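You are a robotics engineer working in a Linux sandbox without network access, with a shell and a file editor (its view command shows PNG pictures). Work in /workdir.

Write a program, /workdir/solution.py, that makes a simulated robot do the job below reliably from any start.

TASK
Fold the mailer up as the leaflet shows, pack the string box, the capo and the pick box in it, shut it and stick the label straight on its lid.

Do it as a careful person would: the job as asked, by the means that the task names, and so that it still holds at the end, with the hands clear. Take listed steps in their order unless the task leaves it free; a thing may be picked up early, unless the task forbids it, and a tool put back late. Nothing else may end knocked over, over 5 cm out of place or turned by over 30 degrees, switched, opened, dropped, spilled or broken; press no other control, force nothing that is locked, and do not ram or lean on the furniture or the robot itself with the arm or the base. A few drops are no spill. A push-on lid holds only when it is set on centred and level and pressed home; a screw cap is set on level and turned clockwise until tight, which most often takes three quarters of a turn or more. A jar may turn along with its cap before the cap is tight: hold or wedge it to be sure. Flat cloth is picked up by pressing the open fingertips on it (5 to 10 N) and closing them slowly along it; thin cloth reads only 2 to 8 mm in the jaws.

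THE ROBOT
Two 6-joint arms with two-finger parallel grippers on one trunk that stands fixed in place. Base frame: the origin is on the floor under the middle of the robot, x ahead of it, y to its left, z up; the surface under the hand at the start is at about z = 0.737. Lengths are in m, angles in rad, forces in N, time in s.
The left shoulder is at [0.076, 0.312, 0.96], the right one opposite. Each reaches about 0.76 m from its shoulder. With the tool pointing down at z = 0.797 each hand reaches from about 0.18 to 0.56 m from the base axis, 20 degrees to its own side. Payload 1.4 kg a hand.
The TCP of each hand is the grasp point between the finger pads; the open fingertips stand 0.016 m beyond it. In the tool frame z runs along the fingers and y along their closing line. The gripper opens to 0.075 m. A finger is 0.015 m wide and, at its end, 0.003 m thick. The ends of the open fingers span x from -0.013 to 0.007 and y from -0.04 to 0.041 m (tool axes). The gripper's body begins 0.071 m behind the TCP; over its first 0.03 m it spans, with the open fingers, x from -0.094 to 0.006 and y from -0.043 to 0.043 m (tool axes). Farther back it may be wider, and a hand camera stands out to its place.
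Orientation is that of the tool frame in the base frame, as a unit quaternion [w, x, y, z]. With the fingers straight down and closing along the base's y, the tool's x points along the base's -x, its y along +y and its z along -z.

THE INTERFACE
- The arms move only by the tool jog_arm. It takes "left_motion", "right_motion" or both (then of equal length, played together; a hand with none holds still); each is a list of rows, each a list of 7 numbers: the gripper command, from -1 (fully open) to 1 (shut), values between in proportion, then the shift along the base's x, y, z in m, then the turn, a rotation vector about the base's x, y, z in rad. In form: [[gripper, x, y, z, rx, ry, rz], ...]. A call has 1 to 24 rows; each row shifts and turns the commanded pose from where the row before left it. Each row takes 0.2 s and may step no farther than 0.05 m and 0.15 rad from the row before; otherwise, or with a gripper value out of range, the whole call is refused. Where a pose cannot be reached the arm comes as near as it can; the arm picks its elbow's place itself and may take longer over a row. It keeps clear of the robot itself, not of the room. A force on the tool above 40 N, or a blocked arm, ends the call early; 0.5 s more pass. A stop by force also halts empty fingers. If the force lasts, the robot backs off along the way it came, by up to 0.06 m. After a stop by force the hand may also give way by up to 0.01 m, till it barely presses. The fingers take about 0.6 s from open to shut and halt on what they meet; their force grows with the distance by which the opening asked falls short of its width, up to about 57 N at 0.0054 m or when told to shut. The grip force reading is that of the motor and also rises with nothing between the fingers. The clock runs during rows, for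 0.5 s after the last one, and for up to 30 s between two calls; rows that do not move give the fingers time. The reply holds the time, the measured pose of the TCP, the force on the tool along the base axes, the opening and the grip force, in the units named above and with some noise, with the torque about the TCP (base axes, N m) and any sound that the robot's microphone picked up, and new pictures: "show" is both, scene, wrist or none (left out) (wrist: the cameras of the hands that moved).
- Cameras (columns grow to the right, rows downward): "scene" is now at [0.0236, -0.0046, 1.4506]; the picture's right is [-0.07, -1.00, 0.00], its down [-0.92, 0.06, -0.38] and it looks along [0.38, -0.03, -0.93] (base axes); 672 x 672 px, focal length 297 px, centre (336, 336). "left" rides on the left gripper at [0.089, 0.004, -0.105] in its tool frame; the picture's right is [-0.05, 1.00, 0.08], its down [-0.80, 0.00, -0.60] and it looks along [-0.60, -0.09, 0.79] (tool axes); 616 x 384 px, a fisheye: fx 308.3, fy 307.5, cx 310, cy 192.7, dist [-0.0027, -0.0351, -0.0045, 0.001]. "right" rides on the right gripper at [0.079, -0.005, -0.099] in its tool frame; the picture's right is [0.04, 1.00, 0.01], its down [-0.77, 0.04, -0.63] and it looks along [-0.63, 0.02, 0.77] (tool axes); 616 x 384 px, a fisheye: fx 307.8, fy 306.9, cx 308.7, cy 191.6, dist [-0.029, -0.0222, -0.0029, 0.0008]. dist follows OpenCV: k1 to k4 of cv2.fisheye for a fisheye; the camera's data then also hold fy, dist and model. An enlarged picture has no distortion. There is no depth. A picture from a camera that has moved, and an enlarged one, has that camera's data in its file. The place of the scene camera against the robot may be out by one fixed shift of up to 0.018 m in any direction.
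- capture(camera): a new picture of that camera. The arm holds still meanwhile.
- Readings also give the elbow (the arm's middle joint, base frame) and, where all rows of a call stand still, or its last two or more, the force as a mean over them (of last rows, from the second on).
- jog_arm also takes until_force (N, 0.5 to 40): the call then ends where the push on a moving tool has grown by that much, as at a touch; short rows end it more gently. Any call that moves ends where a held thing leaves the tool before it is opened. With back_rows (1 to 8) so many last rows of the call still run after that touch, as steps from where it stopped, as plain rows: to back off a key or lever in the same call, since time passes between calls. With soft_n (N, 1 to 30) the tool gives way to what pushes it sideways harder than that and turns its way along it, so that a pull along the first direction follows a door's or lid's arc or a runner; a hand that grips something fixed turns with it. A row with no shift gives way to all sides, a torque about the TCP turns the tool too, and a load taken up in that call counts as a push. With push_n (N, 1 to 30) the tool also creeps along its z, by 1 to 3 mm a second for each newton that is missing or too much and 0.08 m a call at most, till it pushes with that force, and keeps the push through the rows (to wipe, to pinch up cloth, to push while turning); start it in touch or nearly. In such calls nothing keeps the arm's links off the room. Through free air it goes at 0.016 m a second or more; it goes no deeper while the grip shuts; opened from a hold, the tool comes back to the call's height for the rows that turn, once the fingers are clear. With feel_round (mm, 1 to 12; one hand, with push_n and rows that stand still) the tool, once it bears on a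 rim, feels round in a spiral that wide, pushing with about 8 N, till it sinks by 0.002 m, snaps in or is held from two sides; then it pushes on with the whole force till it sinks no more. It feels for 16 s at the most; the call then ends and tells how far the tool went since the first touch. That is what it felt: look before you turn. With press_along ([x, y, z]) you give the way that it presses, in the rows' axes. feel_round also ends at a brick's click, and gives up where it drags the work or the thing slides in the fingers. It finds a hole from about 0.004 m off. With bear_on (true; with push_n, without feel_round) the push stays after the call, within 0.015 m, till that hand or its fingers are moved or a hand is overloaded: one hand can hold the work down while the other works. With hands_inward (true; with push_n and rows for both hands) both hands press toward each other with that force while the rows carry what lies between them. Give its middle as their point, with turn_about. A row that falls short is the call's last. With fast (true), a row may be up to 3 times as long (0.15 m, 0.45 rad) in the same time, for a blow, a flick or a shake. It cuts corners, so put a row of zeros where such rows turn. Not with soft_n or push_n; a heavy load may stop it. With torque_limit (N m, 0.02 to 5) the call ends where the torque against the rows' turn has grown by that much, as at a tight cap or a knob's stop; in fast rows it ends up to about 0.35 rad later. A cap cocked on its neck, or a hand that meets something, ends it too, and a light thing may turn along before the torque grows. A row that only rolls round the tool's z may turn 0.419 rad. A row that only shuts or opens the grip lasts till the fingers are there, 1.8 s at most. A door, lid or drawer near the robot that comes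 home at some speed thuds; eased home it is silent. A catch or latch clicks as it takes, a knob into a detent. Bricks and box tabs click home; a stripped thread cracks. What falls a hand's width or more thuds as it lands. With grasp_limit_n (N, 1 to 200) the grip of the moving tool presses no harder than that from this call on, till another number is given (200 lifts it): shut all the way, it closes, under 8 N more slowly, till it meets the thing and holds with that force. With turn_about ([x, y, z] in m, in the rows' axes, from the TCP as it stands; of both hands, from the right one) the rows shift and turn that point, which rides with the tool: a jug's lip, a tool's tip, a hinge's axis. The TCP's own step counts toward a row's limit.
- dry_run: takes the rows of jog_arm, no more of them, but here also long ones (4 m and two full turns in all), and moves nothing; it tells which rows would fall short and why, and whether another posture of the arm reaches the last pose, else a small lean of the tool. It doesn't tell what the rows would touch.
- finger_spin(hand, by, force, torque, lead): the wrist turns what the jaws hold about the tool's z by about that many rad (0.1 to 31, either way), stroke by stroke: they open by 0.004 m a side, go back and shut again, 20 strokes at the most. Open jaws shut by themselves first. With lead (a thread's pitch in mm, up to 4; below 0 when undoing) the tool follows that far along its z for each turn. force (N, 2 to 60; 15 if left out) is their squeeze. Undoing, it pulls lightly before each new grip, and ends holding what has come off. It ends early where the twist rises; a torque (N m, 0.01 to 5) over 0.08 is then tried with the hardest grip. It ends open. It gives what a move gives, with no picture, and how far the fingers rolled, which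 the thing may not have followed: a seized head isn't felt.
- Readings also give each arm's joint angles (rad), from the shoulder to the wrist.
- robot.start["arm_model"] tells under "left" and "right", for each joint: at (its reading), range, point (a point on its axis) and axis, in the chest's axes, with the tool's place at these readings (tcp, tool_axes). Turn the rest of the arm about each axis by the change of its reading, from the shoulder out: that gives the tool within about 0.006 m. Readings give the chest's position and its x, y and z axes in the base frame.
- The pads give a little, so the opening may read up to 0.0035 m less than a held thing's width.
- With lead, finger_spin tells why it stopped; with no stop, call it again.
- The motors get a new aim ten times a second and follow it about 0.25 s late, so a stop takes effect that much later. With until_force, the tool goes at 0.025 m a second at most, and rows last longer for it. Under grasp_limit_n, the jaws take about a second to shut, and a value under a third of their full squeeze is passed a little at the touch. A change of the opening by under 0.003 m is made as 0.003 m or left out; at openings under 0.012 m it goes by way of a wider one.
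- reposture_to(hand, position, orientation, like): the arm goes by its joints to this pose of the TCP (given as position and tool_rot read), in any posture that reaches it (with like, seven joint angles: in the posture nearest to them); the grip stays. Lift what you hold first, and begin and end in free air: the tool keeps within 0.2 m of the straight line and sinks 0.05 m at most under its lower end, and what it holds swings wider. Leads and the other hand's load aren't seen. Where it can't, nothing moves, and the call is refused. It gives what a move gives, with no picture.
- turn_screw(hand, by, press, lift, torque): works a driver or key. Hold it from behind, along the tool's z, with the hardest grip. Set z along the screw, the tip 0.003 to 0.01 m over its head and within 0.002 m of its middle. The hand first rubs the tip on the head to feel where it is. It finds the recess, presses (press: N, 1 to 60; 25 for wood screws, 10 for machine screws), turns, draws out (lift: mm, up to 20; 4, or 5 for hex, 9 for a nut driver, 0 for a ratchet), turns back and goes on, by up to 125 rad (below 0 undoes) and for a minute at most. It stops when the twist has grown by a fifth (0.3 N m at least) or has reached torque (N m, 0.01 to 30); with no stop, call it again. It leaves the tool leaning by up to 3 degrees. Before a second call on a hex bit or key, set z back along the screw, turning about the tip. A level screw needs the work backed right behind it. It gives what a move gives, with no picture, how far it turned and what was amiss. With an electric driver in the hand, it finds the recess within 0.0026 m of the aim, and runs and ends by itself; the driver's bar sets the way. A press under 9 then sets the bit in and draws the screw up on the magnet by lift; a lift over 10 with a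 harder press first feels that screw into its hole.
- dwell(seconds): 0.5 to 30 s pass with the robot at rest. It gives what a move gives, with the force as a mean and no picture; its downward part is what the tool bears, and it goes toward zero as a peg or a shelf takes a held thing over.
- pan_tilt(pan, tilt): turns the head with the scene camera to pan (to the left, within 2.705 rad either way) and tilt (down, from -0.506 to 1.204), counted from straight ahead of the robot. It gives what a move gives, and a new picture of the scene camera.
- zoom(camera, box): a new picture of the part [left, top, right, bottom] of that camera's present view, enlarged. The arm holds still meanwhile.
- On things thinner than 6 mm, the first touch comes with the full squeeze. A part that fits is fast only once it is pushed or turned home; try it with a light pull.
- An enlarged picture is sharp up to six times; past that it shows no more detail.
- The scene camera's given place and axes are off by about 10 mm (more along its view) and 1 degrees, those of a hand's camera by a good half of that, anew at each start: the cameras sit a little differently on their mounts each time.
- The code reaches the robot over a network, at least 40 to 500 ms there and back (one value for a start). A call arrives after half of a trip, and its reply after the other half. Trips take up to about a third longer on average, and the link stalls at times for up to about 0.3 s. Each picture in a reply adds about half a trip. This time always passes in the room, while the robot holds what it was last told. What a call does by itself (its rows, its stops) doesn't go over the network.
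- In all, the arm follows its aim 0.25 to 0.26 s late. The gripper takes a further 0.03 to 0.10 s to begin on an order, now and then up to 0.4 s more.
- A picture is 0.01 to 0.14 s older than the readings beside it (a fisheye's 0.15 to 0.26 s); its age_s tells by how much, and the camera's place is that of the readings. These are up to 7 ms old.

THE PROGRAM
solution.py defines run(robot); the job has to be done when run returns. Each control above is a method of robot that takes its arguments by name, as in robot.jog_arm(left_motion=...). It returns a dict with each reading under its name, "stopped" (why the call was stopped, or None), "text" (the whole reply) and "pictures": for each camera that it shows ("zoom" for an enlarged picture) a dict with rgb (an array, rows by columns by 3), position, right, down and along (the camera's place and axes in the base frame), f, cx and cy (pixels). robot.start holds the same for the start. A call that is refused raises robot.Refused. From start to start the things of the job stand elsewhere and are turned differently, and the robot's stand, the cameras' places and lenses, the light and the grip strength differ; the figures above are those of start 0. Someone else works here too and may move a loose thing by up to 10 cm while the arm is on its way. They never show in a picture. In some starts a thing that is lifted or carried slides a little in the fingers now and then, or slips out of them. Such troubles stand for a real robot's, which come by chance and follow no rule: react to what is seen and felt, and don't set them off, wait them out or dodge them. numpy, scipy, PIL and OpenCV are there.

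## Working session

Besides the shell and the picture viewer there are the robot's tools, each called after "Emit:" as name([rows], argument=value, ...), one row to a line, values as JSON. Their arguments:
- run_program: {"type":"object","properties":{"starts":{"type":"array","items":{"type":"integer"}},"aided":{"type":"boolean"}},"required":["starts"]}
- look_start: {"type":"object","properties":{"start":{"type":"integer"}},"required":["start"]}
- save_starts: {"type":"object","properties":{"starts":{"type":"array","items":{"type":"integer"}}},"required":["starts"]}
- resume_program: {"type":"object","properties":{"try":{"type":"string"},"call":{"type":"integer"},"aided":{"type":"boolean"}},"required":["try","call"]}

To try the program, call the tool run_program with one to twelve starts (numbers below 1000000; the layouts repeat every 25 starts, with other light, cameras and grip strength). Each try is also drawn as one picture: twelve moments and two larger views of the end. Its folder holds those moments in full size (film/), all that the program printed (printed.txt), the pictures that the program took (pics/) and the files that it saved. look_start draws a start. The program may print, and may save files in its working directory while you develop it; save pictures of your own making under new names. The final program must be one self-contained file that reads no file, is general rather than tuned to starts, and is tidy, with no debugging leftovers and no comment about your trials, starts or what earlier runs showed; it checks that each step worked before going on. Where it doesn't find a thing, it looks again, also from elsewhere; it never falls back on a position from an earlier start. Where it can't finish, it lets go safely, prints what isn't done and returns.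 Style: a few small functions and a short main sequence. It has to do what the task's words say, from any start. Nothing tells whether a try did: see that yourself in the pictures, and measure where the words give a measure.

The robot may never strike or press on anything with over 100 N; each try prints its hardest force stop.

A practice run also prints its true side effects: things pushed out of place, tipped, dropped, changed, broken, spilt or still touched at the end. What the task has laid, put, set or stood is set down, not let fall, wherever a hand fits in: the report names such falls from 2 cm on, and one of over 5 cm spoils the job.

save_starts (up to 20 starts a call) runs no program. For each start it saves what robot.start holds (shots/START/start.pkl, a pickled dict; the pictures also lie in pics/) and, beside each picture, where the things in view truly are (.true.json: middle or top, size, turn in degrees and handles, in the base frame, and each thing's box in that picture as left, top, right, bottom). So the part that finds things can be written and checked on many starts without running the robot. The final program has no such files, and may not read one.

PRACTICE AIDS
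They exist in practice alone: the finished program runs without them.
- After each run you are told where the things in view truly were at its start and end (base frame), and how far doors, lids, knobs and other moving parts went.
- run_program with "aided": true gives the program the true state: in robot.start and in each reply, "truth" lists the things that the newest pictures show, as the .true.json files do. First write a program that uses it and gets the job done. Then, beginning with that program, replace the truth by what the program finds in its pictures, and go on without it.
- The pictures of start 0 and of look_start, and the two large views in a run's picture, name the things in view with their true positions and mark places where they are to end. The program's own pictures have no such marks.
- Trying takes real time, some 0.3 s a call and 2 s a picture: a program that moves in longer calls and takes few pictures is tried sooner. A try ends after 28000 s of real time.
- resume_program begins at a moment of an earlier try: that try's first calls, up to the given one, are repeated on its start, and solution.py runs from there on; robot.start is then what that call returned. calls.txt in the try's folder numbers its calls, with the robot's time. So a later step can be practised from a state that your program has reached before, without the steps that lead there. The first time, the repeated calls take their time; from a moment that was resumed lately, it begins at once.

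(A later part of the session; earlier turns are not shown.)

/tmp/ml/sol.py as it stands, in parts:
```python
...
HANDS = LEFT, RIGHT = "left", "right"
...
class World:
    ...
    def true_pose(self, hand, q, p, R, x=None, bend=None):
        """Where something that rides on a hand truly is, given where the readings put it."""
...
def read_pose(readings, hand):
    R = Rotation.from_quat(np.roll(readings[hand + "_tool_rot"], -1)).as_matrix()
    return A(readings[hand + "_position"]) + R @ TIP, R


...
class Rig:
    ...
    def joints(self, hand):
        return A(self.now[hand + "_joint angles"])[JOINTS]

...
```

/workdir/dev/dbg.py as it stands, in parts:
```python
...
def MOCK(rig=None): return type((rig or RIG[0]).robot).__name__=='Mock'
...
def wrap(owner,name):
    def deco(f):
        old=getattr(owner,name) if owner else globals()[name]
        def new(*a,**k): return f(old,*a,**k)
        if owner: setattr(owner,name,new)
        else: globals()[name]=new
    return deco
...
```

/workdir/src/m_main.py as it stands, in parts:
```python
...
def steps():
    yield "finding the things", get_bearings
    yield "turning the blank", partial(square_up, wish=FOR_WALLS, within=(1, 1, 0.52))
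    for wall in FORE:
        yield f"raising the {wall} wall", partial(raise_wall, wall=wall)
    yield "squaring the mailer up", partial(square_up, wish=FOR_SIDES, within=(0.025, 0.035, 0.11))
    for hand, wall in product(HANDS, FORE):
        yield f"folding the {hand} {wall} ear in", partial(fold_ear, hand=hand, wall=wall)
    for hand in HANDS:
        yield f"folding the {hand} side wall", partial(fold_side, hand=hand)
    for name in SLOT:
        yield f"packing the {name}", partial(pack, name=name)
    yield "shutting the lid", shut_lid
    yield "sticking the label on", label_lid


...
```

View /tmp/a.png

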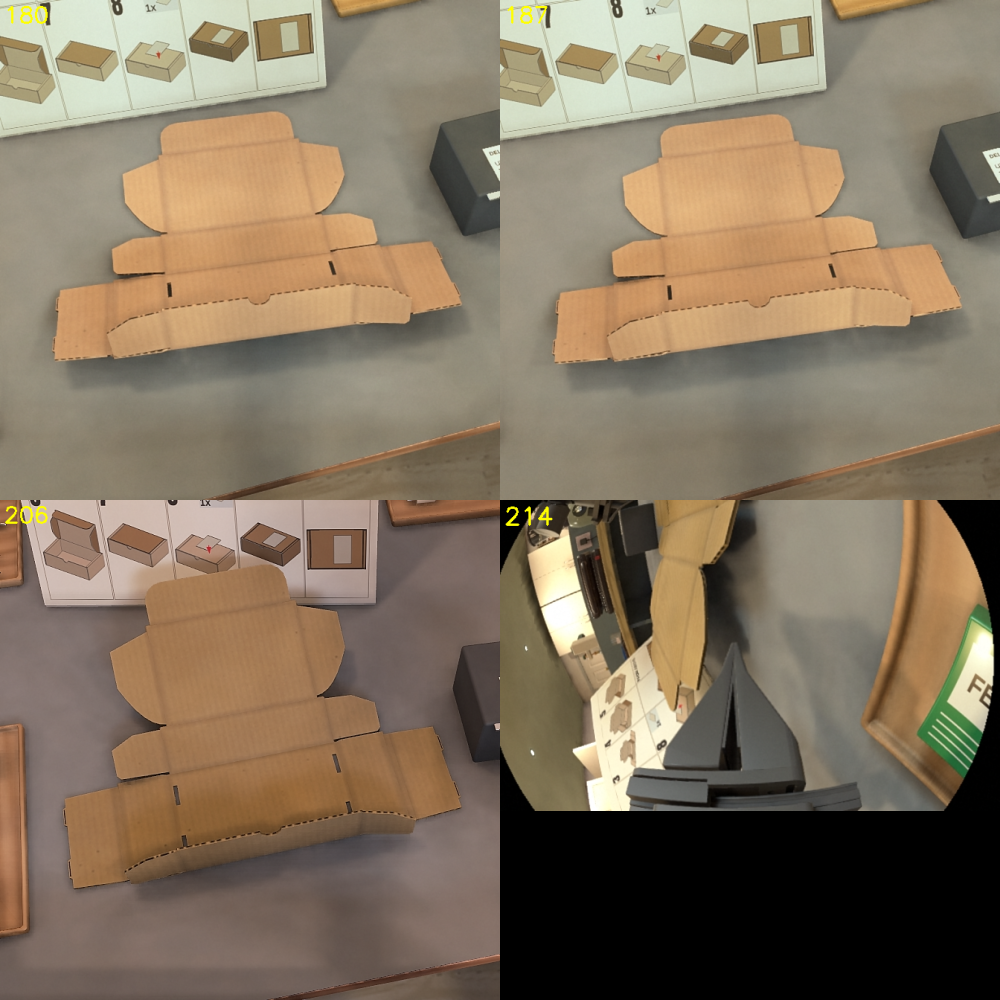

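```bash
cd /workdir && cat dev/ov.py | head; python3 dev/ov.py 2 616 1 109_start2:214,230 109_start7:100,149 2>&1 | tail -1; ls runs/109_start7 | grep ov_1 | tr '\n' ' '; cat src/d_world.py | sed -n '18,150p'
```

```text
# ov.py cols width crop RUN:call ...
import sys,glob,cv2,numpy as np
from PIL import Image
cols,w,c=int(sys.argv[1]),int(sys.argv[2]),float(sys.argv[3]); ims=[]
for a in sys.argv[4:]:
    r,ns=a.split(':')
    for n in ns.split(','):
        im=cv2.imread(glob.glob(f'/workdir/runs/{r}/ov_{int(n):03d}_*')[0]); H,W=im.shape[:2]
        if H==W: im=im[int(H*c):int(H*(1-c)),int(W*c):int(W*(1-c))]
        im=cv2.resize(im,(w,im.shape[0]*w//im.shape[1]),interpolation=cv2.INTER_AREA); cv2.putText(im,r.replace('_start','/')+':'+n,(3,15),0,.5,(0,255,255),1); ims.append(im)
IndexError: list index out of range
ov_101_l.jpg ov_142_s.jpg ov_150_l.jpg ov_191_s.jpg ov_199_l.jpg WIDE = 16, 10, 6, 4, 2.5, 2         # how far an edge is sought in each round of a fit, in pixels


class Outline(NamedTuple):
    """Edge samples in a picture: number, pixel, outward normal, offset from the card's middle plane, and whether a cut face shows."""
    k: np.ndarray
    uv: np.ndarray
    n: np.ndarray
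    lift: np.ndarray
    cut: np.ndarray


class World:
    """A running estimate, with its covariance, of the arms' and cameras' errors and of the mailer's state."""

    OFFSET = {"left": slice(0, 6), "right": slice(6, 12)}           # joint offsets
    PLAY = {"left": slice(12, 18), "right": slice(18, 24)}          # the joints' play in the newest picture
    MOUNT = {"left": slice(24, 30), "right": slice(30, 36), "scene": slice(36, 42)}
    BOX = slice(42, 48)                                             # x, y, z, two tilts, yaw
    PLACE = [42, 43, 47]                                            # x, y, yaw
    STAND = {"left": slice(48, 54), "right": slice(54, 60)}         # shift and turn of a whole arm
    FOLDS = slice(60, 60 + len(CREASES))
    SLIDES = np.eye(FOLDS.stop)[PLACE] * [[0.001], [0.001], [0.005]]        # the mailer's least moves on the table
    HOME = {"left": A([0.4, 0.28, 0.8]), "right": A([0.4, -0.28, 0.8])}     # where the readings are truest

    def __init__(self, arms):
        self.arms, self.locked = arms, {}       # the angles of the creases that cannot move any more
        joints, mount, stand = rad([0.5, 0.5, 0.5, 2, 2, 2.2]), [0.004, 0.004, 0.008] + [0.007] * 3, [0.0025] * 3 + [0.005, 0.005, 0]
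        spread = np.r_[joints, joints, np.zeros(12), mount, mount, 0.012, 0.012, 0.018, [0.015] * 3, np.zeros(6), stand, stand, np.zeros(len(CREASES))]
        self.x, ties = np.zeros(len(spread)), np.eye(len(spread))
        for hand, arm in arms.items():
            q = arm.inverse(self.HOME[hand], DOWN)
            p, _, points, axes = arm.forward(q)
            lever = np.cross(axes, points - p).T
            ties[self.STAND[hand], self.OFFSET[hand]][:3] = lever
            self.x[self.STAND[hand]] = [*(lever @ arm.sag(q)), -0.0035 * SIDE[hand], -0.011, 0]
        self.P = ties * (spread ** 2 + 1e-12) @ ties.T

    def reset(self, index, value, spread):
        self.x[index] = value
        self.P[index, :] = self.P[:, index] = 0
        k = np.arange(len(self.x))[index]
        self.P[k, k] = np.square(spread) + 1e-12

    def loosen(self, shift=0.004, turn=2.0):
        """Allow for the mailer having slid on the table."""
        self.P[self.PLACE, self.PLACE] += A([shift, shift, rad(turn)]) ** 2

    def expect(self, **degrees):
        self.x = self.x + self.bending(**{name: angle - self.angle(name) for name, angle in degrees.items()})

    def fix(self, **degrees):
        self.expect(**degrees)
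        self.locked.update(degrees)

    def angle(self, name):
        return float(np.degrees(self.x[self.FOLDS][CREASES.index(name)]))

    def box(self, x=None):
        b = (self.x if x is None else x)[self.BOX]
        return rot([0, 0, b[5]]) @ rot([b[3], b[4], 0]), b[:3].copy()

    def place(self):
        return self.x[self.PLACE]

    def panels(self, x=None):
        return fold((self.x if x is None else x)[self.FOLDS], *self.box(x))

    def card(self, without=(), **degrees):
        """Points all over the mailer, as it is and on the way to these crease angles."""
        now = self.x[self.FOLDS]
        later = [rad(degrees[name]) if name in degrees else angle for name, angle in zip(CREASES, now)]
        return np.concatenate([PANEL_POINTS[name] @ R.T + t for angles in np.linspace(now, later, 6 if degrees else 1)
                               for name, (R, t) in fold(angles, *self.box()).items() if name not in without])

    def true_pose(self, hand, q, p, R, x=None, bend=None):
        """Where something that rides on a hand truly is, given where the readings put it."""
        x = self.x if x is None else x
        arm = self.arms[hand]
        p0, R0 = arm.forward(q)[:2]
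        p1, R1 = arm.forward(q + x[self.OFFSET[hand]] + x[self.PLAY[hand]] + (arm.sag(q) if bend is None else bend))[:2]
        home, shift, turn = self.HOME[hand], x[self.STAND[hand]][:3], rot(x[self.STAND[hand]][3:])
        return home + shift + turn @ (p1 + R1 @ R0.T @ (p - p0) - home), turn @ R1 @ R0.T @ R

    def joints_for(self, hand, p, R, force):
        """The joint commands that bring the fingertips to true poses and make them press, but for the arm's weight."""
        home, shift, turn = self.HOME[hand], self.x[self.STAND[hand]][:3], rot(self.x[self.STAND[hand]][3:])
        q = self.arms[hand].inverse(home + (p - home - shift) @ turn, turn.T @ R)
        return q + self.arms[hand].give(q, force) - self.x[self.OFFSET[hand]]

    def aim(self, view, x=None):
        """Put a picture's camera where it truly was."""
        x = self.x if x is None else x
        p, R = view.told
        if view.name in HANDS:
            p, R = self.true_pose(view.name, view.q[view.name], p, R, x, view.bend)
        mount = x[self.MOUNT[view.name]]
        view.p, view.R = p + R @ mount[:3], R @ rot(mount[3:])
        return view

    def update(self, measure, active, weigh):
        """One step of an iterated Kalman filter; self.prior holds the belief before the measurement."""
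        x0, P0 = self.prior
        miss = measure(self.x)
        J = np.zeros((len(miss), len(x0)))
        for k in active:
            J[:, k] = (measure(self.x + 1e-5 * (np.arange(len(x0)) == k)) - miss) / 1e-5
        step = np.zeros(len(x0))
        for _ in range(5):
            Jw = J.T * weigh(miss + J @ step)
            P = np.linalg.solve(np.eye(len(x0)) + P0 @ Jw @ J, P0)
            step = x0 - self.x - P @ Jw @ (miss + J @ (x0 - self.x))
        self.x, self.P = self.x + step, (P + P.T) / 2
        return miss + J @ step

    def free(self, *slices):
        """The numbers in these parts of the state that are not known exactly."""
        k = np.concatenate([np.arange(len(self.x))[s] for s in slices])
        return k[np.diag(self.prior[1])[k] > 1e-10]

    def edges(self, x=None):
        """Points, directions and outward normals of the edge samples, and their panels' normals."""
        moves = list(self.panels(x).values())
        R, t = A([m[0] for m in moves])[EDGE_PANEL], A([m[1] for m in moves])[EDGE_PANEL]
        way = np.einsum("nij,nj->ni", R, EDGE_WAY)
        return np.einsum("nij,nj->ni", R, EDGE_POINT) + t, way, np.cross(way, R[:, :, 2]), R[:, :, 2]

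    def card_along(self, origin, X):
        """For the rays from origin through X: how far along (X is at 1) they first meet a panel."""
        best = np.full(len(X), np.inf)
        for name, (R, t) in self.panels().items():
            o, d = (origin - t) @ R, (X - origin) @ R
            s = (CARD / 2000 - o[2]) / np.where(np.abs(d[:, 2]) < 1e-9, 1e-9, d[:, 2])
```

```bash
cd /workdir && python3 dev/ov.py 2 616 1 109_start2:214,230 109_start7:101,150; sed -n '150,360p' src/d_world.py; awk '$1<72' runs/109_start7/trace.txt | cut -c1-100 | tail -12
```

```text
            s = (CARD / 2000 - o[2]) / np.where(np.abs(d[:, 2]) < 1e-9, 1e-9, d[:, 2])
            hit, poly = (o[:2] + s[:, None] * d[:, :2]) * 1000, A(PANELS[name][3], float)
            a, b = poly[None], np.roll(poly, -1, 0)[None]
            u, v = hit[:, :1], hit[:, 1:]
            crossed = ((a[..., 1] > v) != (b[..., 1] > v)) & (
                u < a[..., 0] + (v - a[..., 1]) * (b[..., 0] - a[..., 0]) / (b[..., 1] - a[..., 1] + 1e-9))
            best = np.where((crossed.sum(1) % 2 == 1) & (s > 0) & (s < best), s, best)
        return best

    def hand_mask(self, view):
        """The pixels of a picture that the hands and wrists may cover."""
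        mask = np.zeros(view.rgb.shape[:2], np.uint8)
        for hand in HANDS:
            points = self.arms[hand].forward(view.q[hand] + self.x[self.OFFSET[hand]])[2] + self.x[self.STAND[hand]][:3]
            p, R = self.true_pose(hand, view.q[hand], *view.tools[hand])
            blocks = [p + b @ R.T for b in hand_blocks(view.gap[hand])[:3 if hand == view.name else None]]
            if hand != view.name:
                cube = A([(x, y, z) for x in (-1, 1) for y in (-1, 1) for z in (-1, 1)]) * 0.036
                blocks += [np.r_[points[j] + cube, points[j + 1] + cube] for j in (2, 3, 4)]
            for b in blocks:
                if (((b - view.p) @ view.R[:, 2]) > 0.005).all():
                    uv = np.clip(view.project(b), -5000, 5000)
                    cv2.fillConvexPoly(mask, cv2.convexHull(uv.astype(np.int32)), 1)
        return cv2.dilate(mask, np.ones((7, 7), np.uint8))

    def outline_in(self, view):
        """The mailer's edge samples that a picture shows: those against the room and the cut faces that look at the camera."""
        X, way, out, normal = self.edges()
        uv = self.aim(view).project(X)
        along = unit(view.project(X + way * 1e-3) - uv + 1e-9)
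        n = np.c_[along[:, 1], -along[:, 0]]
        n *= np.sign(((view.project(X + out * 1e-3) - uv) * n).sum(1) + 1e-9)[:, None]
        sight, reach = unit(view.p - X), np.linalg.norm(view.p - X, axis=1)
        facing, end_on = (normal * sight).sum(1), (out * sight).sum(1)
        cut = ~EDGE_CREASE & (end_on > 0.55) & (X[:, 2] > self.box()[1][2] + 0.007)
        lift = np.where(end_on > 0, -1 * EDGE_CREASE, 1) * np.sign(facing) * CARD / 2000
        if view.hands is None:
            view.hands = self.hand_mask(view)
        k = np.flatnonzero(view.sees(uv) & (sample(view.hands, uv) == 0))
        beyond = view.p + view.ray(uv[k] + n[k] * 0.003 * view.f[0] / reach[k, None])
        k = k[cut[k] | (np.abs(facing[k]) > 0.12) & (self.card_along(view.p, beyond) == np.inf)]
        k = k[(1 - self.card_along(view.p, X[k] - out[k] * 1e-3 * ~cut[k, None])) * reach[k] < 0.004]
        return Outline(k, view.project(X[k] + normal[k] * lift[k, None]), n[k], lift[k, None], cut[k])

    def see(self, view, reaches=WIDE[1:], turn=0.0):
        """Fit the mailer's outline to a picture; tells whether most of it was found."""
        own = [self.MOUNT[view.name]]
        if view.name in HANDS:
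            self.reset(self.PLAY[view.name], 0, rad([0.15, 0.08, 0.08, 0.2, 0.15, 0.3]))
            own += [self.OFFSET[view.name], self.STAND[view.name], self.PLAY[view.name]]
        self.prior = self.x.copy(), self.P.copy()
        active = self.free(*own, self.BOX, self.FOLDS)
        self.x[own[0]][3:] += turn
        for reach in reaches:
            k, uv, n, lift, cut = self.outline_in(view)
            s = np.arange(-reach, reach + 0.1, 0.25)
            strength = view.edge_strength(uv + n * s[:, None, None], n, cut)
            best = strength.argmax(0)
            found = (strength.max(0) > 0.1) & (best > 0) & (best < len(s) - 1)
            target = uv + n * (s[best] - 0.2 * ~cut)[:, None]

            def measure(x):
                X, _, _, normal = self.edges(x)
                return ((self.aim(view, x).project(X[k] + normal[k] * lift) - target) * n).sum(1)[found]
            miss = self.update(measure, active, lambda r: 0.5 / (1 + (r / (reach / 3)) ** 2) ** 2)
        found[found] = np.abs(miss) < 1.3
        view.marks, view.share = (uv, found), found.sum() / max(len(k), 40)
        if view.share < 0.55:
            self.x, self.P = self.prior
        self.aim(view)
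        return view.share >= 0.55

    def search_turn(self, view):
        """The turn of a camera that best lays the mailer's outline on the picture."""
        (uv, n), brown, options = self.outline_in(view)[1:3], cv2.GaussianBlur(view.cues[0], (0, 0), 2), []
        shifts = np.stack(np.meshgrid(*[np.arange(-42, 43, 3)] * 2), -1).reshape(-1, 1, 2)
        for roll in rad(np.arange(-6, 7, 2)):
            rolled = view.project(view.p + view.ray(uv) @ rot(view.R[:, 2] * roll))
            score = np.clip(sample(brown, rolled + shifts - 4 * n) - sample(brown, rolled + shifts + 4 * n), 0, 0.35).sum(1)
            du, dv = shifts[score.argmax(), 0] / view.f
            options.append((score.max(), dv, -du, -roll))
        return A(max(options)[1:])

    def sketch(self, view):
        """The mailer's faces, creases and cut edges as a picture would show them, at half its size."""
        canvas, shapes = np.zeros(view.clues.shape, np.uint8), [SIDES[name] @ R.T + t for name, (R, t) in self.panels().items()]
        eye = self.aim(view).p
        for name, shape in sorted(zip(PANELS, shapes), key=lambda s: (3 * s[1][..., 2] - np.linalg.norm(s[1] - eye, axis=-1)).mean()):
            lines, bent, slots = np.int32(view.project(shape) * 8 - 3.5), SIDE_BENT[name], 4 * len(SLOTS) * (name == "floor")
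            cv2.fillPoly(canvas, [lines[slots:, 0].copy()], (255, 0, 0), cv2.LINE_AA, 4)
            cv2.polylines(canvas, list(lines[bent]), False, (160, 255, 0), 1, cv2.LINE_AA, 4)
            cv2.polylines(canvas, list(lines[~bent]), False, (160, 0, 255), 1, cv2.LINE_AA, 4)
        return canvas

    def search(self, view, changes, price=0.0):
        """Make that one of these changes to the state by which the mailer best fits a picture; each has its price."""
        if view.hands is None:
            view.hands = self.hand_mask(self.aim(view))
        clues, start, scores = view.clues * (view.hands[::2, ::2, None] == 0), self.x.copy(), []
        for change in changes:
            self.x = start + change
            scores.append(np.vdot(self.sketch(view).astype(np.float32), clues) / 255)
        self.x = start + changes[(A(scores) - price).argmax()]

    def nudge(self, view, ways, scales):
        """Search along each of these ways through the state in turn, in ever finer steps."""
        for scale, way in product(scales, ways):
            steps = np.arange(-4, 5) * scale
            self.search(view, np.outer(steps, way), 0.5 * np.abs(steps))

    def bending(self, **degrees):
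        """The change of the state that bends these creases by so much."""
        return np.r_[np.zeros(self.FOLDS.start), rad([degrees.get(name, 0) for name in CREASES])]

    def search_folds(self, view, choices):
        """Of the angles to choose from for each crease, take those that best fit a picture."""
        bends = A(list(product(*choices.values()))) - [self.angle(name) for name in choices]
        self.search(view, [self.bending(**dict(zip(choices, bend))) for bend in bends], 0.2 * np.abs(bends).sum(1))

    def raised(self):
        return [name for name, (R, t) in self.panels().items() if (PANEL_POINTS[name] @ R[2] + t[2]).max() > self.box()[1][2] + 0.007]

    def find(self, view, *searches):
        """Find the mailer near its place and its raised panels near their angles. Each search holds angles to choose from as well."""
        self.expect(**self.locked)
        start, found = self.x, []
        for folds_first in (False, True)[:1 + bool(searches)]:
            for choices in searches * folds_first:
                self.search_folds(view, choices)
            self.nudge(view, self.SLIDES, (8, 4, 2, 1))
            for choices in searches:
                self.search_folds(view, choices)
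            loose = [name for name in self.raised() if name not in self.locked]
            bends = [self.bending(**{name: 1}) for name in loose] + [
                self.bending(**{a: 1, b: -1.4}) for a, b in (("back", "lid"), ("outerL", "topL"), ("outerR", "topR")) if a in loose]
            self.nudge(view, [*bends, *self.SLIDES / 2], (5, 2, 1))
            found, self.x = found + [self.x - start], start
        self.search(view, found)
        self.reset(self.FOLDS, self.x[self.FOLDS], rad(1.5) * np.isin(CREASES, self.raised()))
        self.loosen()
        return self.see(view, WIDE[3:])

    def see_fingertips(self, views):
        """Tie a hand's camera to its open fingertips, from those pictures that show them against the card."""
        view = views[-1]
        p, R = view.tools[view.name]
        tips = A([p + R @ [0.0065, s * (view.gap[view.name] / 2 + 0.002), 0] for s in (-1, 1)])

        def predict(x):
            mount = x[self.MOUNT[view.name]]
            view.p, view.R = view.told[0] + view.told[1] @ mount[:3], view.told[1] @ rot(mount[3:])
            return view.project(tips)
        found = []
        for uv in predict(self.x):
            window = uv + A([(du, dv) for du in (-22, 0, 22) for dv in (-22, 0, 22)])
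            clear = [v for v in views if (self.card_along(self.aim(v).p, v.p + v.ray(window)) < np.inf).all()]
            found.append(np.median([find_fingertip(v.rgb, uv) for v in clear], axis=0) if clear else [np.nan] * 2)
        found = A(found)
        use = ~np.isnan(found)
        self.prior = self.x.copy(), self.P.copy()
        self.update(lambda x: (predict(x) - found)[use], self.free(self.MOUNT[view.name]), lambda r: 2 / (1 + (r / 8) ** 2))
        return use.all()


def find_fingertip(rgb, uv):
    """The top of the dark finger near uv, seen against card."""
    u, v = np.round(uv).astype(int) - 22
    crop = rgb[v:v + 52, u:u + 44].astype(np.float32)
    red = cv2.resize(cv2.GaussianBlur(crop[..., 0] * 1.5 - crop[..., 2], (0, 0), 0.6), None, fx=4, fy=4, interpolation=cv2.INTER_CUBIC)
    dark = red < (np.percentile(red[-40:], 10) + np.median(red[:40])) / 2
    _, labels, stats, _ = cv2.connectedComponentsWithStats(dark.astype(np.uint8))
    rows, cols = np.nonzero(labels == 1 + stats[1:, cv2.CC_STAT_AREA].argmax())
    return A([u + (cols[rows < rows.min() + 5].mean() + 0.5) / 4 - 0.5, v + rows.min() / 4 - 0.5])


class View(Camera):
    """A picture together with the robot's readings at that moment."""

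    def __init__(self, picture, name, readings, arms):
        super().__init__(picture)
        self.name, self.told, self.hands = name, (self.p, self.R), None
        self.q = {h: A(readings[h + "_joint angles"])[JOINTS] for h in HANDS}
        self.gap = {h: readings[h + "_finger_gap"] for h in HANDS}
        self.tools = {h: read_pose(readings, h) for h in HANDS}
        self.bend = arms[name].sag(self.q[name]) if name in HANDS else None

    @cached_property
    def cues(self):
        return brownness(self.rgb), flutes(self.rgb)

    @cached_property
    def clues(self):
        """How much each pixel, at half the picture's size, speaks for or against a face of card, a crease and a cut edge."""
        brown, light = self.cues[0], np.log(cv2.GaussianBlur(self.rgb.astype(np.float32), (0, 0), 0.8) + 20)
        glare = np.exp(2 * np.clip(light[..., 0] - np.percentile(light[..., 0], 35) - 0.2, 0, 0.4))      # it bleaches the card
        card = (brown - np.percentile(brown, 40)) * glare - 0.14
        fine = cv2.GaussianBlur(np.abs(light - cv2.GaussianBlur(light, (0, 0), 2)).sum(2), (0, 0), 1.8) + 1e-3
        fine = np.log(fine / np.median(fine))
        clues = np.stack([np.clip(card * 6, -0.5, 0.5), np.clip(fine - 0.5, -0.5, 0.7), np.clip(fine - 1.4, -1, 1.6)], -1)
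        return cv2.resize(clues, None, fx=0.5, fy=0.5, interpolation=cv2.INTER_AREA)

    def edge_strength(self, uv, n, cut):
        """How much the picture looks like the card's edge at these pixels: dark flutes for a cut face, else a step from brown."""
        brown, dark = self.cues
        return np.where(cut, 2 * sample(dark, uv), sample(brown, uv - n) - sample(brown, uv + n))


def read_pose(readings, hand):
    R = Rotation.from_quat(np.roll(readings[hand + "_tool_rot"], -1)).as_matrix()
    return A(readings[hand + "_position"]) + R @ TIP, R

4    see scene 0.84 n 317 [-9.6 -2.1 -0.8] err [ 1 -7  0]
5   locate label err [ 3.3 -5.4  8.5] 1.0 tilt 0
7   locate string box err [ 0.8 -7.8  7.1] -0.3 tilt 0
8   locate pick box err [-2.3 -8.1  9.1] -0.0 tilt 0
9   locate capo err [-1.9 -9.3  8.1] 0.3 tilt 0
14    see left 0.91 n 189 [-2.4 13.   0.5] err [-1  6  1]
17    see left 0.91 n 152 [ 0.2 -4.9 -0.1] err [-1  1  1]
71   bearings (0.344 0.010 -88) err [0 0 0] 
71   table [240.    0.  734.9] leaflet [745.   75.  734.9]
```

View /tmp/a.png

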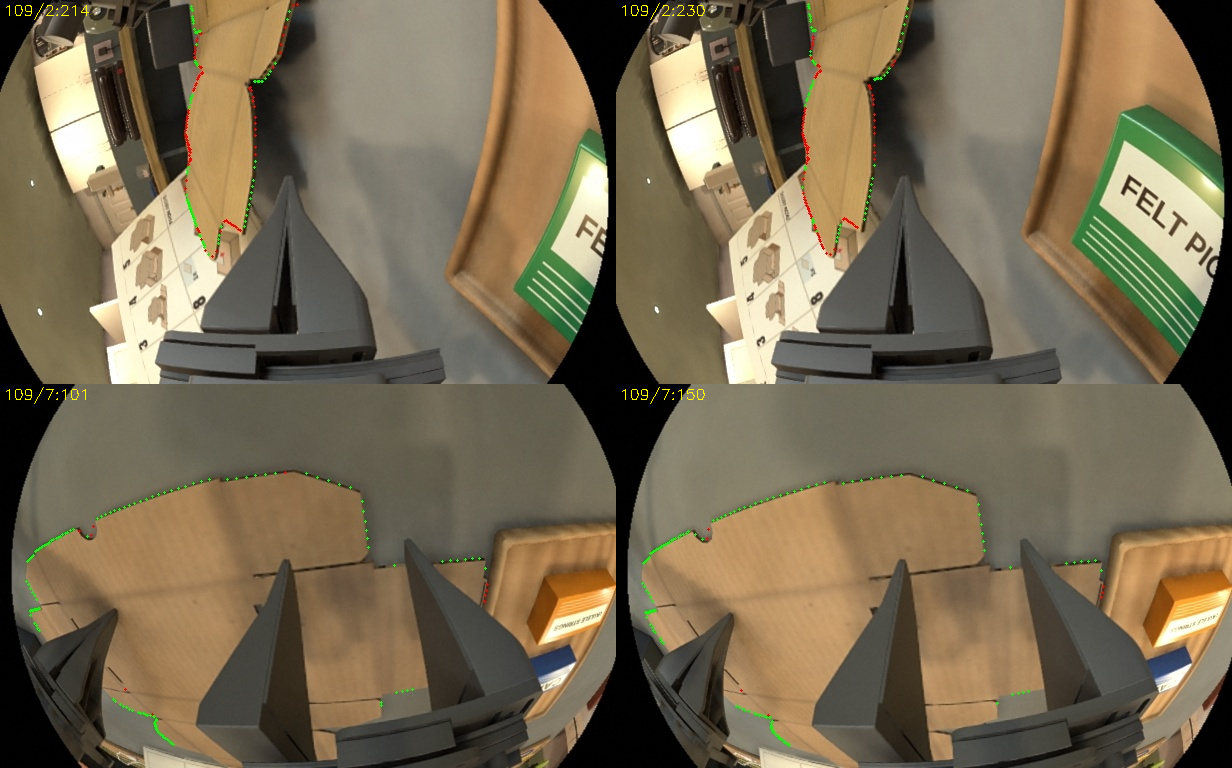

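```bash
cd /workdir && cat >> dev/dbg.py <<'EOF'
@wrap(Rig,'call')
def _(old,self,control,**k):
    r=old(self,control,**k)
    if not MOCK(self):
        fs=[f.name+':%d'%f.lineno for f in traceback.extract_stack() if f.name not in('new','_','st','call','move','push','<lambda>')]
        with open('log.pkl','ab') as f: pickle.dump(dict(n=self.n,control=control,by=fs[-2:],now={k:v for k,v in r.items() if k!='pictures'},goal={h:tuple(g) for h,g in self.goal.items()},trim=dict(self.trim),pose={h:self.world.true_pose(h,self.joints(h),*read_pose(r,h)) for h in HANDS},x=self.world.x.copy()),f)
    return r
EOF
for s in 1 5; do echo == $s; ./tr 109_start$s | sed -n '/left front ear/,$p'; done
```

```text
== 1
404 - left front ear in 0
413 peak back=79 fearL=169 front=80
414 done F2/20 fearL=94 front=78
418 - left back ear in 0
418 here 34 -> goal (0.45 -0.00 -98) dislike 0
418 MOVE to (0.450 -0.000 -98) 
426 done F11/19 
430 plan 16 60s l[-154 101 55] t32@-160 c@-81 | r[40 -4 21] t30@-83 c@-83
439 peak back=76 bearL=171 fearL=102
440 done F2/20 bearL=95 fearL=93
444 - right front ear in 0
454 peak fearR=164 front=80
455 done F21/3 fearR=92 front=79
459 - right back ear in 0
459 here 45 -> goal (0.43 -0.00 -106) dislike 3
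459 MOVE to (0.430 -0.000 -106) 
469 done F14/16 err [-2 3 0] 
473 plan 20 67s r[166 107 51] t40@20 c@-73 | l[-25 -4 21] t30@-104 c@-104
483 peak bearR=168 fearR=108 front=81
484 done F22/2 bearR=93 fearR=91 front=76
488 - left side wall 0
503 prised innerL=13 outerL=5 topL=68
506 peak bearL=101 fearL=101 innerL=9 outerL=-0 topL=158
510 peak bearL=95 fearL=93 innerL=-6 outerL=65 topL=42
511 done F8/24 innerL=-1 outerL=34 topL=67
515 - left side wall 1
515 plan 10 2s l[-125 -32 78] t28@-99 c@-87 | r[58 -4 21] t30@-74 c@-74
539 ! ['heard: click, click']
541 ! stopped in row 9 (left hand): the arm was blocked; the commanded pose is now the measured ['the left forearm leant on something, up to 23 N']
541 left side wall: an arm was stopped on its way
542 done F33/26 err [-5 4 0] back=88 bearL=90 fearL=90 front=88 innerL=97 outerL=90 topL=82
557 look (0.371 -0.039 -79) err [-74 -31 26] 
557 ERROR FAILED left side wall: Trouble('the mailer is not to be made out') [('fold_side', 1727), ('persist', 1411), ('stands', 1725), ('look', 1140)]
557 END FAILED left side wall: Trouble('the mailer is not to be made out') t=1088 real 1594 cpu 219
== 5
336 - left front ear in 0
346 peak back=80 fearL=146 front=86
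347 done F2/17 fearL=83 front=83
351 - left back ear in 0
351 plan 15 13s l[-168 99 52] t40@180 c@-98 | r[58 -4 21] t43@-41 c@-108
361 peak back=71 bearL=162
362 done F3/19 bearL=89
366 - right front ear in 0
378 peak fearR=166 front=85
379 done F18/3 fearR=93
383 - right back ear in 0
383 here 42 -> goal (0.39 -0.02 -90) dislike 3
383 MOVE to (0.390 -0.020 -90) 
395 done F14/12 
399 plan 14 57s r[160 104 52] t32@20 c@-70 | l[-40 -4 21] t15@-150 c@179
409 peak back=73 bearR=166 fearR=102
410 done F19/2 bearR=92 fearR=93
414 - left side wall 0
428 prised innerL=13 outerL=6 topL=66
431 peak bearL=100 fearL=101 innerL=8 outerL=-0 topL=157
435 peak bearL=89 fearL=85 innerL=-6 outerL=64 topL=43
436 done F8/26 fearL=83 innerL=-0 outerL=33 topL=68
440 - left side wall 1
440 plan 11 2s l[-128 -27 73] t21@-103 c@-88 | r[25 -4 21] t30@-60 c@-94
459 ! stopped in row 2 (right hand)
459 left side wall: an arm was stopped on its way
460 done F25/26 err [-3 9 0] back=77 bearL=94 fearL=86 innerL=28 outerL=51 topL=77
464 - left side wall 2
464 plan 12 2s l[-111 -22 93] t28@-99 c@-87 | r[58 -4 21] t30@-60 c@-60
486 ! stopped in row 2 (right hand)
486 left side wall: an arm was stopped on its way
487 done F31/25 err [ 0 23 -1] back=80 bearL=90 innerL=65 topL=43
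491 - left side wall 3
491 plan 21 7s l[-111 -32 93] t28@-99 c@-87 | r[58 -4 21] t30@-61 c@-61
525 ! ['heard: click, click']
528 done F27/29 err [1 4 0] back=88 fearL=90 front=88 innerL=100 outerL=90 topL=80
532 look (0.400 -0.043 -88) fearR=87
532 - right side wall 0
532 here 76 -> goal (0.45 -0.00 -82) dislike 0
532 MOVE to (0.450 -0.000 -82) 
542 done F1/3 lid=9
546 plan 43 16s r[195 -8 25] t10@-53 c@-91 | l[-95 -50 73] t26@-90 c@-90
564 prised innerL=97 topL=84
567 peak 
569 r at [154 -16 24] e [0 8 2] F [0 0 0] trim [0 0 0] gap 0.0
571 nopinch (0.452 0.003 -82) 
571 right side wall: the fingers close on nothing
572 done F30/9 
576 - right side wall 1
576 plan 44 6s r[195 -8 25] t10@-53 c@-91 | l[-95 -50 73] t26@-90 c@-90
593 prised innerR=13 outerR=3 topR=69
594 ! stopped in row 9 (right hand): the held thing left the tool; the commanded pose is now the []
597 peak err [-5 5 -1] bearR=106 fearR=106 innerL=94 outerR=-0 topL=86 topR=157
601 peak err [-5 5 -1] fearR=93 innerR=-6 outerR=70 topR=38
602 done F32/10 err [-5 5 -1] innerR=-1 topR=64
606 - right side wall 2
606 here 607 -> goal (0.47 0.08 -106) dislike 8
606 MOVE to (0.470 0.080 -106) 
617 done F23/2 err [-55 120 -17] front=91 innerL=92 topL=88
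624 here 750 -> goal (0.47 0.08 -106) dislike 8
624 MOVE to (0.467 0.060 -98) 
636 done F15/2 err [-116 122 -9] 
651 no room
651 right side wall: the mailer is not to be made out
653 done F1/1 
666 ERROR FAILED right side wall: Trouble('the mailer is not to be made out') [('fold_side', 1727), ('persist', 1411), ('stands', 1725), ('look', 1140)]
666 END FAILED right side wall: Trouble('the mailer is not to be made out') t=1215 real 1814 cpu 219
```

```bash
cd /workdir && for s in 9 12 16; do echo == $s; ./tr 109_start$s | sed -n '/left front ear/,$p' | grep -v " peak .ear.=1[0-9]* *$" | head -48; done
```

```text
== 9
321 - left front ear in 0
331 peak err [-3 -1 0] back=78 fearL=165 front=78
332 done F1/20 err [-3 -1 0] fearL=94
336 - left back ear in 0
336 plan 17 48s l[-159 106 43] t40@-160 c@-87 | r[58 -4 21] t43@-32 c@-99
347 peak back=76 bearL=168
348 done F2/18 bearL=96
352 - right front ear in 0
363 done F22/2 fearR=91
367 - right back ear in 0
367 plan 24 54s r[159 108 44] t40@-20 c@-96 | l[-40 -4 21] t30@-92 c@-92
376 right back ear in: the right hand cannot reach [0.545, -0.085, 0.743]
377 done F19/2 
381 - right back ear in 1
381 plan 31 58s r[159 108 44] t40@-20 c@-96 | l[-40 -4 21] t30@-92 c@-92
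389 right back ear in: the right hand cannot reach [0.548, -0.085, 0.743]
390 done F21/2 
394 - right back ear in 2
394 plan 34 59s r[157 110 44] t40@-20 c@-96 | l[-25 -4 21] t30@-92 c@-92
401 right back ear in: the right hand cannot reach [0.551, -0.085, 0.742]
402 done F21/2 
406 - right back ear in 3
406 plan 34 58s r[160 107 44] t40@-20 c@-96 | l[-25 -4 21] t30@-92 c@-92
413 right back ear in: the right hand cannot reach [0.545, -0.087, 0.744]
414 done F21/2 
418 ERROR FAILED right back ear in: Trouble('folding the right back ear in does not work') [('fold_ear', 1634), ('persist', 1414)]
418 END FAILED right back ear in: Trouble('folding the right back ear in does not work') t=972 real 1541 cpu 334
== 12
270 - left front ear in 0
281 peak back=40 fearL=169 front=84
282 done F1/19 fearL=94 front=82
286 - left back ear in 0
286 plan 31 48s l[-155 123 15] t40@160 c@-120 | r[58 -4 21] t30@-13 c@-130
296 peak back=50 bearL=166
297 done F2/17 bearL=93
301 - right front ear in 0
312 done F18/2 fearR=92
316 - right back ear in 0
316 here 130 -> goal (0.39 0.08 -90) dislike 4
316 MOVE to (0.390 0.080 -90) 
325 done F13/13 
329 plan 39 124s r[148 120 20] t32@-0 c@-90 | l[-40 -4 21] t30@-150 c@-87
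339 peak err [-3 1 0] back=51 bearL=91 bearR=170 fearL=92
340 done F21/3 err [-3 1 0] bearR=94
344 - left side wall 0
358 prised innerL=13 outerL=2 topL=70
361 peak bearL=94 fearL=101 innerL=9 outerL=-0 topL=157
365 peak back=48 fearL=94 innerL=-5 outerL=68 topL=39
366 done F8/23 innerL=-1 outerL=35 topL=64
370 - left side wall 1
404 done F10/25 err [-4 2 1] back=30 bearL=143 fearL=158 front=70 innerL=5 outerL=65 topL=153
419 ERROR FAILED left side wall: Trouble('the mailer is not to be made out') [('fold_side', 1727), ('persist', 1411), ('stands', 1725), ('look', 1140)]
419 END FAILED left side wall: Trouble('the mailer is not to be made out') t=830 real 1374 cpu 256
== 16
233 - left front ear in 0
243 peak back=76 fearL=160 front=80
244 done F2/19 fearL=91
248 - left back ear in 0
258 peak back=73 bearL=170
259 done F3/18 bearL=94
263 - right front ear in 0
273 peak fearR=164 front=83
274 done F19/2 fearR=92 front=80
278 - right back ear in 0
278 plan 23 51s r[166 101 47] t40@-0 c@-74 | l[-40 -4 21] t30@-149 c@-85
289 done F20/2 bearR=93
293 - left side wall 0
308 prised innerL=13 outerL=9 topL=62
311 peak bearL=100 fearL=100 innerL=8 outerL=-0 topL=157
315 peak bearL=94 fearL=90 innerL=-5 outerL=66 topL=41
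316 done F8/22 innerL=-1 outerL=34 topL=66
320 - left side wall 1
337 ! stopped in row 2 (left hand)
337 left side wall: an arm was stopped on its way
338 done F23/21 err [-3 13 0] back=76 bearL=103 front=78 innerL=29 outerL=52 topL=74
342 look (0.457 0.056 -91) innerL=29~1 topL=74~96
342 - left side wall 2
379 ! ['heard: click, click']
382 done F27/23 err [-1 4 0] back=84 bearL=90 front=88 innerL=99 outerL=90 topL=81
386 look (0.460 0.056 -90) fearL=90~80
386 - right side wall 0
386 plan 27 7s r[195 -8 25] t10@-53 c@-91 | l[-95 -50 73] t26@-90 c@-90
402 prised innerL=97 topL=84 topR=6
405 peak innerR=-2 topR=2
407 r at [159 -13 19] e [-5 5 7] F [ 0 -1 1] trim [0 0 0] gap 0.0
409 nopinch (0.459 0.055 -91) innerR=1 topR=7
409 right side wall: the fingers close on nothing
410 done F27/22 
414 - right side wall 1
414 plan 19 6s r[195 -8 25] t10@-53 c@-91 | l[-95 -45 76] t20@-90 c@-90
430 prised innerL=95 innerR=15 outerR=10 topL=86 topR=57
433 peak bearR=107 fearR=107 outerR=-0 topR=157
437 peak bearR=92 fearR=91 innerR=-3 outerR=66 topR=38
438 done F27/9 innerR=1 outerR=35 topR=64
442 - right side wall 2
461 ! ['heard: click, click']
464 done F25/28 bearR=90 innerL=92 innerR=96 outerR=90 topL=88 topR=83
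470 - packing the string box 0
488 done F3/2 back=89 lid=-1
513 END FAILED packing the string box: Trouble('the string box is not to be seen') t=948 real 1484 cpu 142
```

```bash
cd /workdir && for s in 1 5 9 12 16; do echo "== $s: $(grep -o 'back=[0-9~]*\|^[0-9]* - [a-z ]*' runs/109_start$s/trace.txt | sed 's/^[0-9]* - //; s/folding the //; s/raising the //; s/ ear in//; s/left /L/; s/right /R/; s/back=//; s/ wall//' | tr '\n' ' ' | sed 's/  */ /g; s/.*front back/back/' | cut -c1-260)"; done; awk '$1>=225 && $1<=281' runs/109_start12/trace.txt | cut -c1-150; sed -n '17,100p' src/c_arm.py
```

```text
== 1: back 53 20 back 53 back back 144 squaring the mailer up Lfront 79 Lback 76 Rfront Rback Lside Lside 88 
== 5: back 43 16 back 51 back 141 squaring the mailer up Lfront 80 Lback 71 Rfront Rback 73 Lside Lside 77 Lside 80 Lside 88 Rside Rside Rside 
== 9: back back back back back 53 20 back 52 back 142 squaring the mailer up Lfront 78 Lback 76 Rfront Rback Rback Rback Rback 
== 12: back 53 22 back back squaring the mailer up Lfront 40 Lback 50 Rfront Rback 51 Lside 48 Lside 30 
== 16: back 53 18 back 52 back 138 squaring the mailer up Lfront 76 Lback 73 Rfront Rback Lside Lside 76 Lside 84 Rside Rside Rside packing the string box 89 
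230    see left 0.50 n 127 [0. 0. 0.] err [-3 -1  0]
233    peak (0.386 0.015 -74) err [17 -1 -8] lid=6 wingL=2
234    done F2/14 (0.386 0.015 -74) err [17 -1 -8] lid=1
238    see scene 0.63 n 435 [-0.3  0.2  0. ] err [-1  0  0]
238   look (0.369 0.016 -66) err [-1  0  0] 
238 - raising the back wall 2 t=388
238   plan 1 1s l[-106  212  118] t68@171 c@-97 | r[200 -25  21] t43@-84 c@-84
245    see left 0.48 n 111 [0. 0. 0.] err [-2 -1 -1]
248    peak (0.369 0.016 -66) err [-2 -1 -1] front=86 lid=24
249    done F15/23 (0.369 0.016 -66) err [-2 -1 -1] bearL=-2 lid=11
253   look (0.370 0.016 -65) err [-1 -1  0] 
254   look (0.370 0.016 -65) err [-1 -1  0] 
254 - squaring the mailer up 0 t=424
254   MOVE to (0.450 0.040 -82) crowd [0.  0.3 0.4 0.1 0. ]
254   best 99 l[-127  -20   21] t55@155 c@-115 | r[124  -1  21] t30@-25 c@-115
254    why l 0 cost 73.5 d6.8 slack 576@4/4 table 2@1/2 robot -3@0/26 card -5@3/14 | [-118   60    3] t55@155 c@-115
254    why r 0 cost 25.5 d3.4 slack 879@8/3 table 8@7/3 feeder 12@1/22 card -3@6/10 | [130  23   3] t30@-25 c@-115
254   best 31 travel
254    why l 0 cost 25.8 d2.7 slack 275@3/3 table 23@26/2 robot -3@26/26 card 2@26/22 | [-381  132  124] t31@-143 c@-69
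254    why r 0 cost 0.9 d0.3 slack 275@3/3 table 29@26/3 feeder 15@26/22 card 23@22/23 | [270 -79 143] t17@-57 c@-127
265    done F14/17 (0.450 0.040 -82) err [19 10 -6] 
269    see scene 0.67 n 456 [-1.2 -0.4  0.1] err [-1  0  0]
269   look (0.432 0.033 -77) err [-1  0  0] 
269    done F3/1 (0.432 0.033 -77) err [-1  0  0] 
270    see scene 0.67 n 457 [-1.  0.  0.] err [-1  0  0]
270   look (0.432 0.033 -77) err [-1  0  0] 
270 - folding the left front ear in 0 t=450
270   plan 0 3s l[-144 -106   66] t24@-120 c@175 | r[40 -4 21] t15@-13 c@-132
279    see left 0.43 n 214 [0. 0. 0.] err [-1  0  0]
281    peak (0.432 0.033 -77) err [-1  0  0] back=40 fearL=169 front=84

class Arm:
    """Kinematics of one arm, for one pose or many. Its poses are those of the point between the fingertips."""

    UPRIGHT = A([0, 0, 0, 0, np.pi / 2, 0])

    def __init__(self, start, hand):
        m, chest = start["arm_model"][hand], A(start["chest position"])
        self.at, self.range = A(m["at"])[JOINTS], A(m["range"])[JOINTS]
        self.points, self.axes = A(m["point"])[JOINTS] + chest, unit(A(m["axis"])[JOINTS])
        self.R = Rotation.from_matrix(A(m["tool_axes"]).T).as_matrix()
        self.p = A(m["tcp"]) + chest + self.R @ TIP
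        self.p, self.R, self.points, self.axes = self.forward(self.UPRIGHT)
        self.at = self.UPRIGHT
        self.points[4, 0] -= 0.026      # to the middle of that joint's motor

    def forward(self, q):
        """Tip, tool axes, and a point and the axis of every joint."""
        turns = rot(self.axes * (q - self.at)[..., None])
        R, t, points, axes = np.eye(3) + 0 * turns[..., 0, :, :], np.zeros(3), [], []
        for j, (c, a) in enumerate(zip(self.points, self.axes)):
            points.append(R @ c + t)
            axes.append(R @ a)
            R = R @ turns[..., j, :, :]
            t = points[-1] - R @ c
        return R @ self.p + t, R @ self.R, np.stack(points, -2), np.stack(axes, -2)

    def inverse(self, p, R):
        """Joint angles for a pose, whether or not the joints can turn that far."""
        base, shoulder, elbow, pitch = self.points[:4]
        centre = A([*self.points[5, :2], self.points[4, 2]])
        x, y, z = np.moveaxis(p - R @ (self.p - centre) - base, -1, 0)
        swing = np.arctan2(y, x)
        M = rot(-swing[..., None] * UP) @ R
        dip = np.arctan2(M[..., 0, 2], M[..., 2, 2]) % (2 * np.pi)
        upper, fore, wrist, foot = (complex(d[2], d[0]) for d in (elbow - shoulder, pitch - elbow, centre - pitch, shoulder - base))
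        span = z + 1j * np.hypot(x, y) - foot - wrist * np.exp(1j * dip)
        bend = np.arccos(np.clip((np.abs(span) ** 2 - abs(upper) ** 2 - abs(fore) ** 2) / (2 * abs(upper * fore)), -1, 1))
        bend = np.where(bend > 0.15, bend - np.angle(fore / upper), 0)
        lift = np.angle(span / (upper + fore * np.exp(1j * bend)))
        turns = [swing, lift, bend, dip - lift - bend, -np.arcsin(np.clip(M[..., 1, 2], -1, 1)), np.arctan2(M[..., 1, 0], M[..., 1, 1])]
        return self.UPRIGHT + np.stack(turns, -1) * np.sign(self.axes.sum(1))

    def slack(self, q):
        """How far the joints are from the ends of their ranges."""
        return np.minimum(q - self.range[:, 0], self.range[:, 1] - q).min(-1)

    def balls(self, q, gap):
        """Centres of the balls that cover the hand and the arm."""
        p, R, points, _ = self.forward(q)
        hand = HAND_BALLS[:, :3] + np.multiply.outer(gap, BALL_SPREAD)[..., None] * [0, 1, 0]
        links = [np.linspace(points[..., j, :], points[..., j + 1, :], n, axis=-2)[..., 1:, :] for j, n in ((1, 5), (2, 7))]
        return np.concatenate([p[..., None, :] + hand @ np.swapaxes(R, -1, -2), *links, points[..., 4:5, :]], -2)

    def give(self, q, force):
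        """How much farther the joints must be sent for the fingertips to press with this force."""
        p, _, points, axes = self.forward(q)
        return (np.cross(axes, p[..., None, :] - points) * force[..., None, :]).sum(-1) / STIFFNESS

    def sag(self, q):
        """How far the arm's own weight bends each joint."""
        p, R, points, axes = self.forward(q)
        centres = np.r_[(points[1:5] + points[2:6]) / 2, [p + R @ [-0.04, 0, -0.115]]]
        weights = np.outer([1.47, 0.98, 0.46, 0.4, 0.75], -9.81 * UP)
        return SAG * [axes[j] @ np.cross(centres - points[j], weights)[max(j - 1, 0):].sum(0) for j in range(6)]


def distance_apart(way, others):
    """The least distance between one arm's balls along a way and the other arm's along each of several ways.
    Ways of equal length are gone together, otherwise the shorter one first."""
    use, m, n = np.r_[0, 1, 12, 13, 16:len(RADII)], len(way), others.shape[1]
    steps = np.arange(m if m == n else m + n - 1)
    a = way[..., use, :].astype(np.float32)[np.clip(steps - (n - 1) * (n < m), 0, m - 1)]
    b = others[..., use, :].astype(np.float32)[:, np.clip(steps - (m - 1) * (m < n), 0, n - 1)]
    square = (b ** 2).sum(-1)[..., None] + (a ** 2).sum(-1)[..., None, :] - b @ (2 * a.swapaxes(-1, -2))
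    radii = np.r_[RADII[use][:-1], 0.03].astype(np.float32)       # the wrists' motors may come nearer than the rest
    return (np.sqrt(np.abs(square)) - np.add.outer(radii, radii)).min((1, 2, 3, 4))


class Camera:
    """A picture with its lens and its place."""

    def __init__(self, picture):
        self.rgb = picture["rgb"]
```

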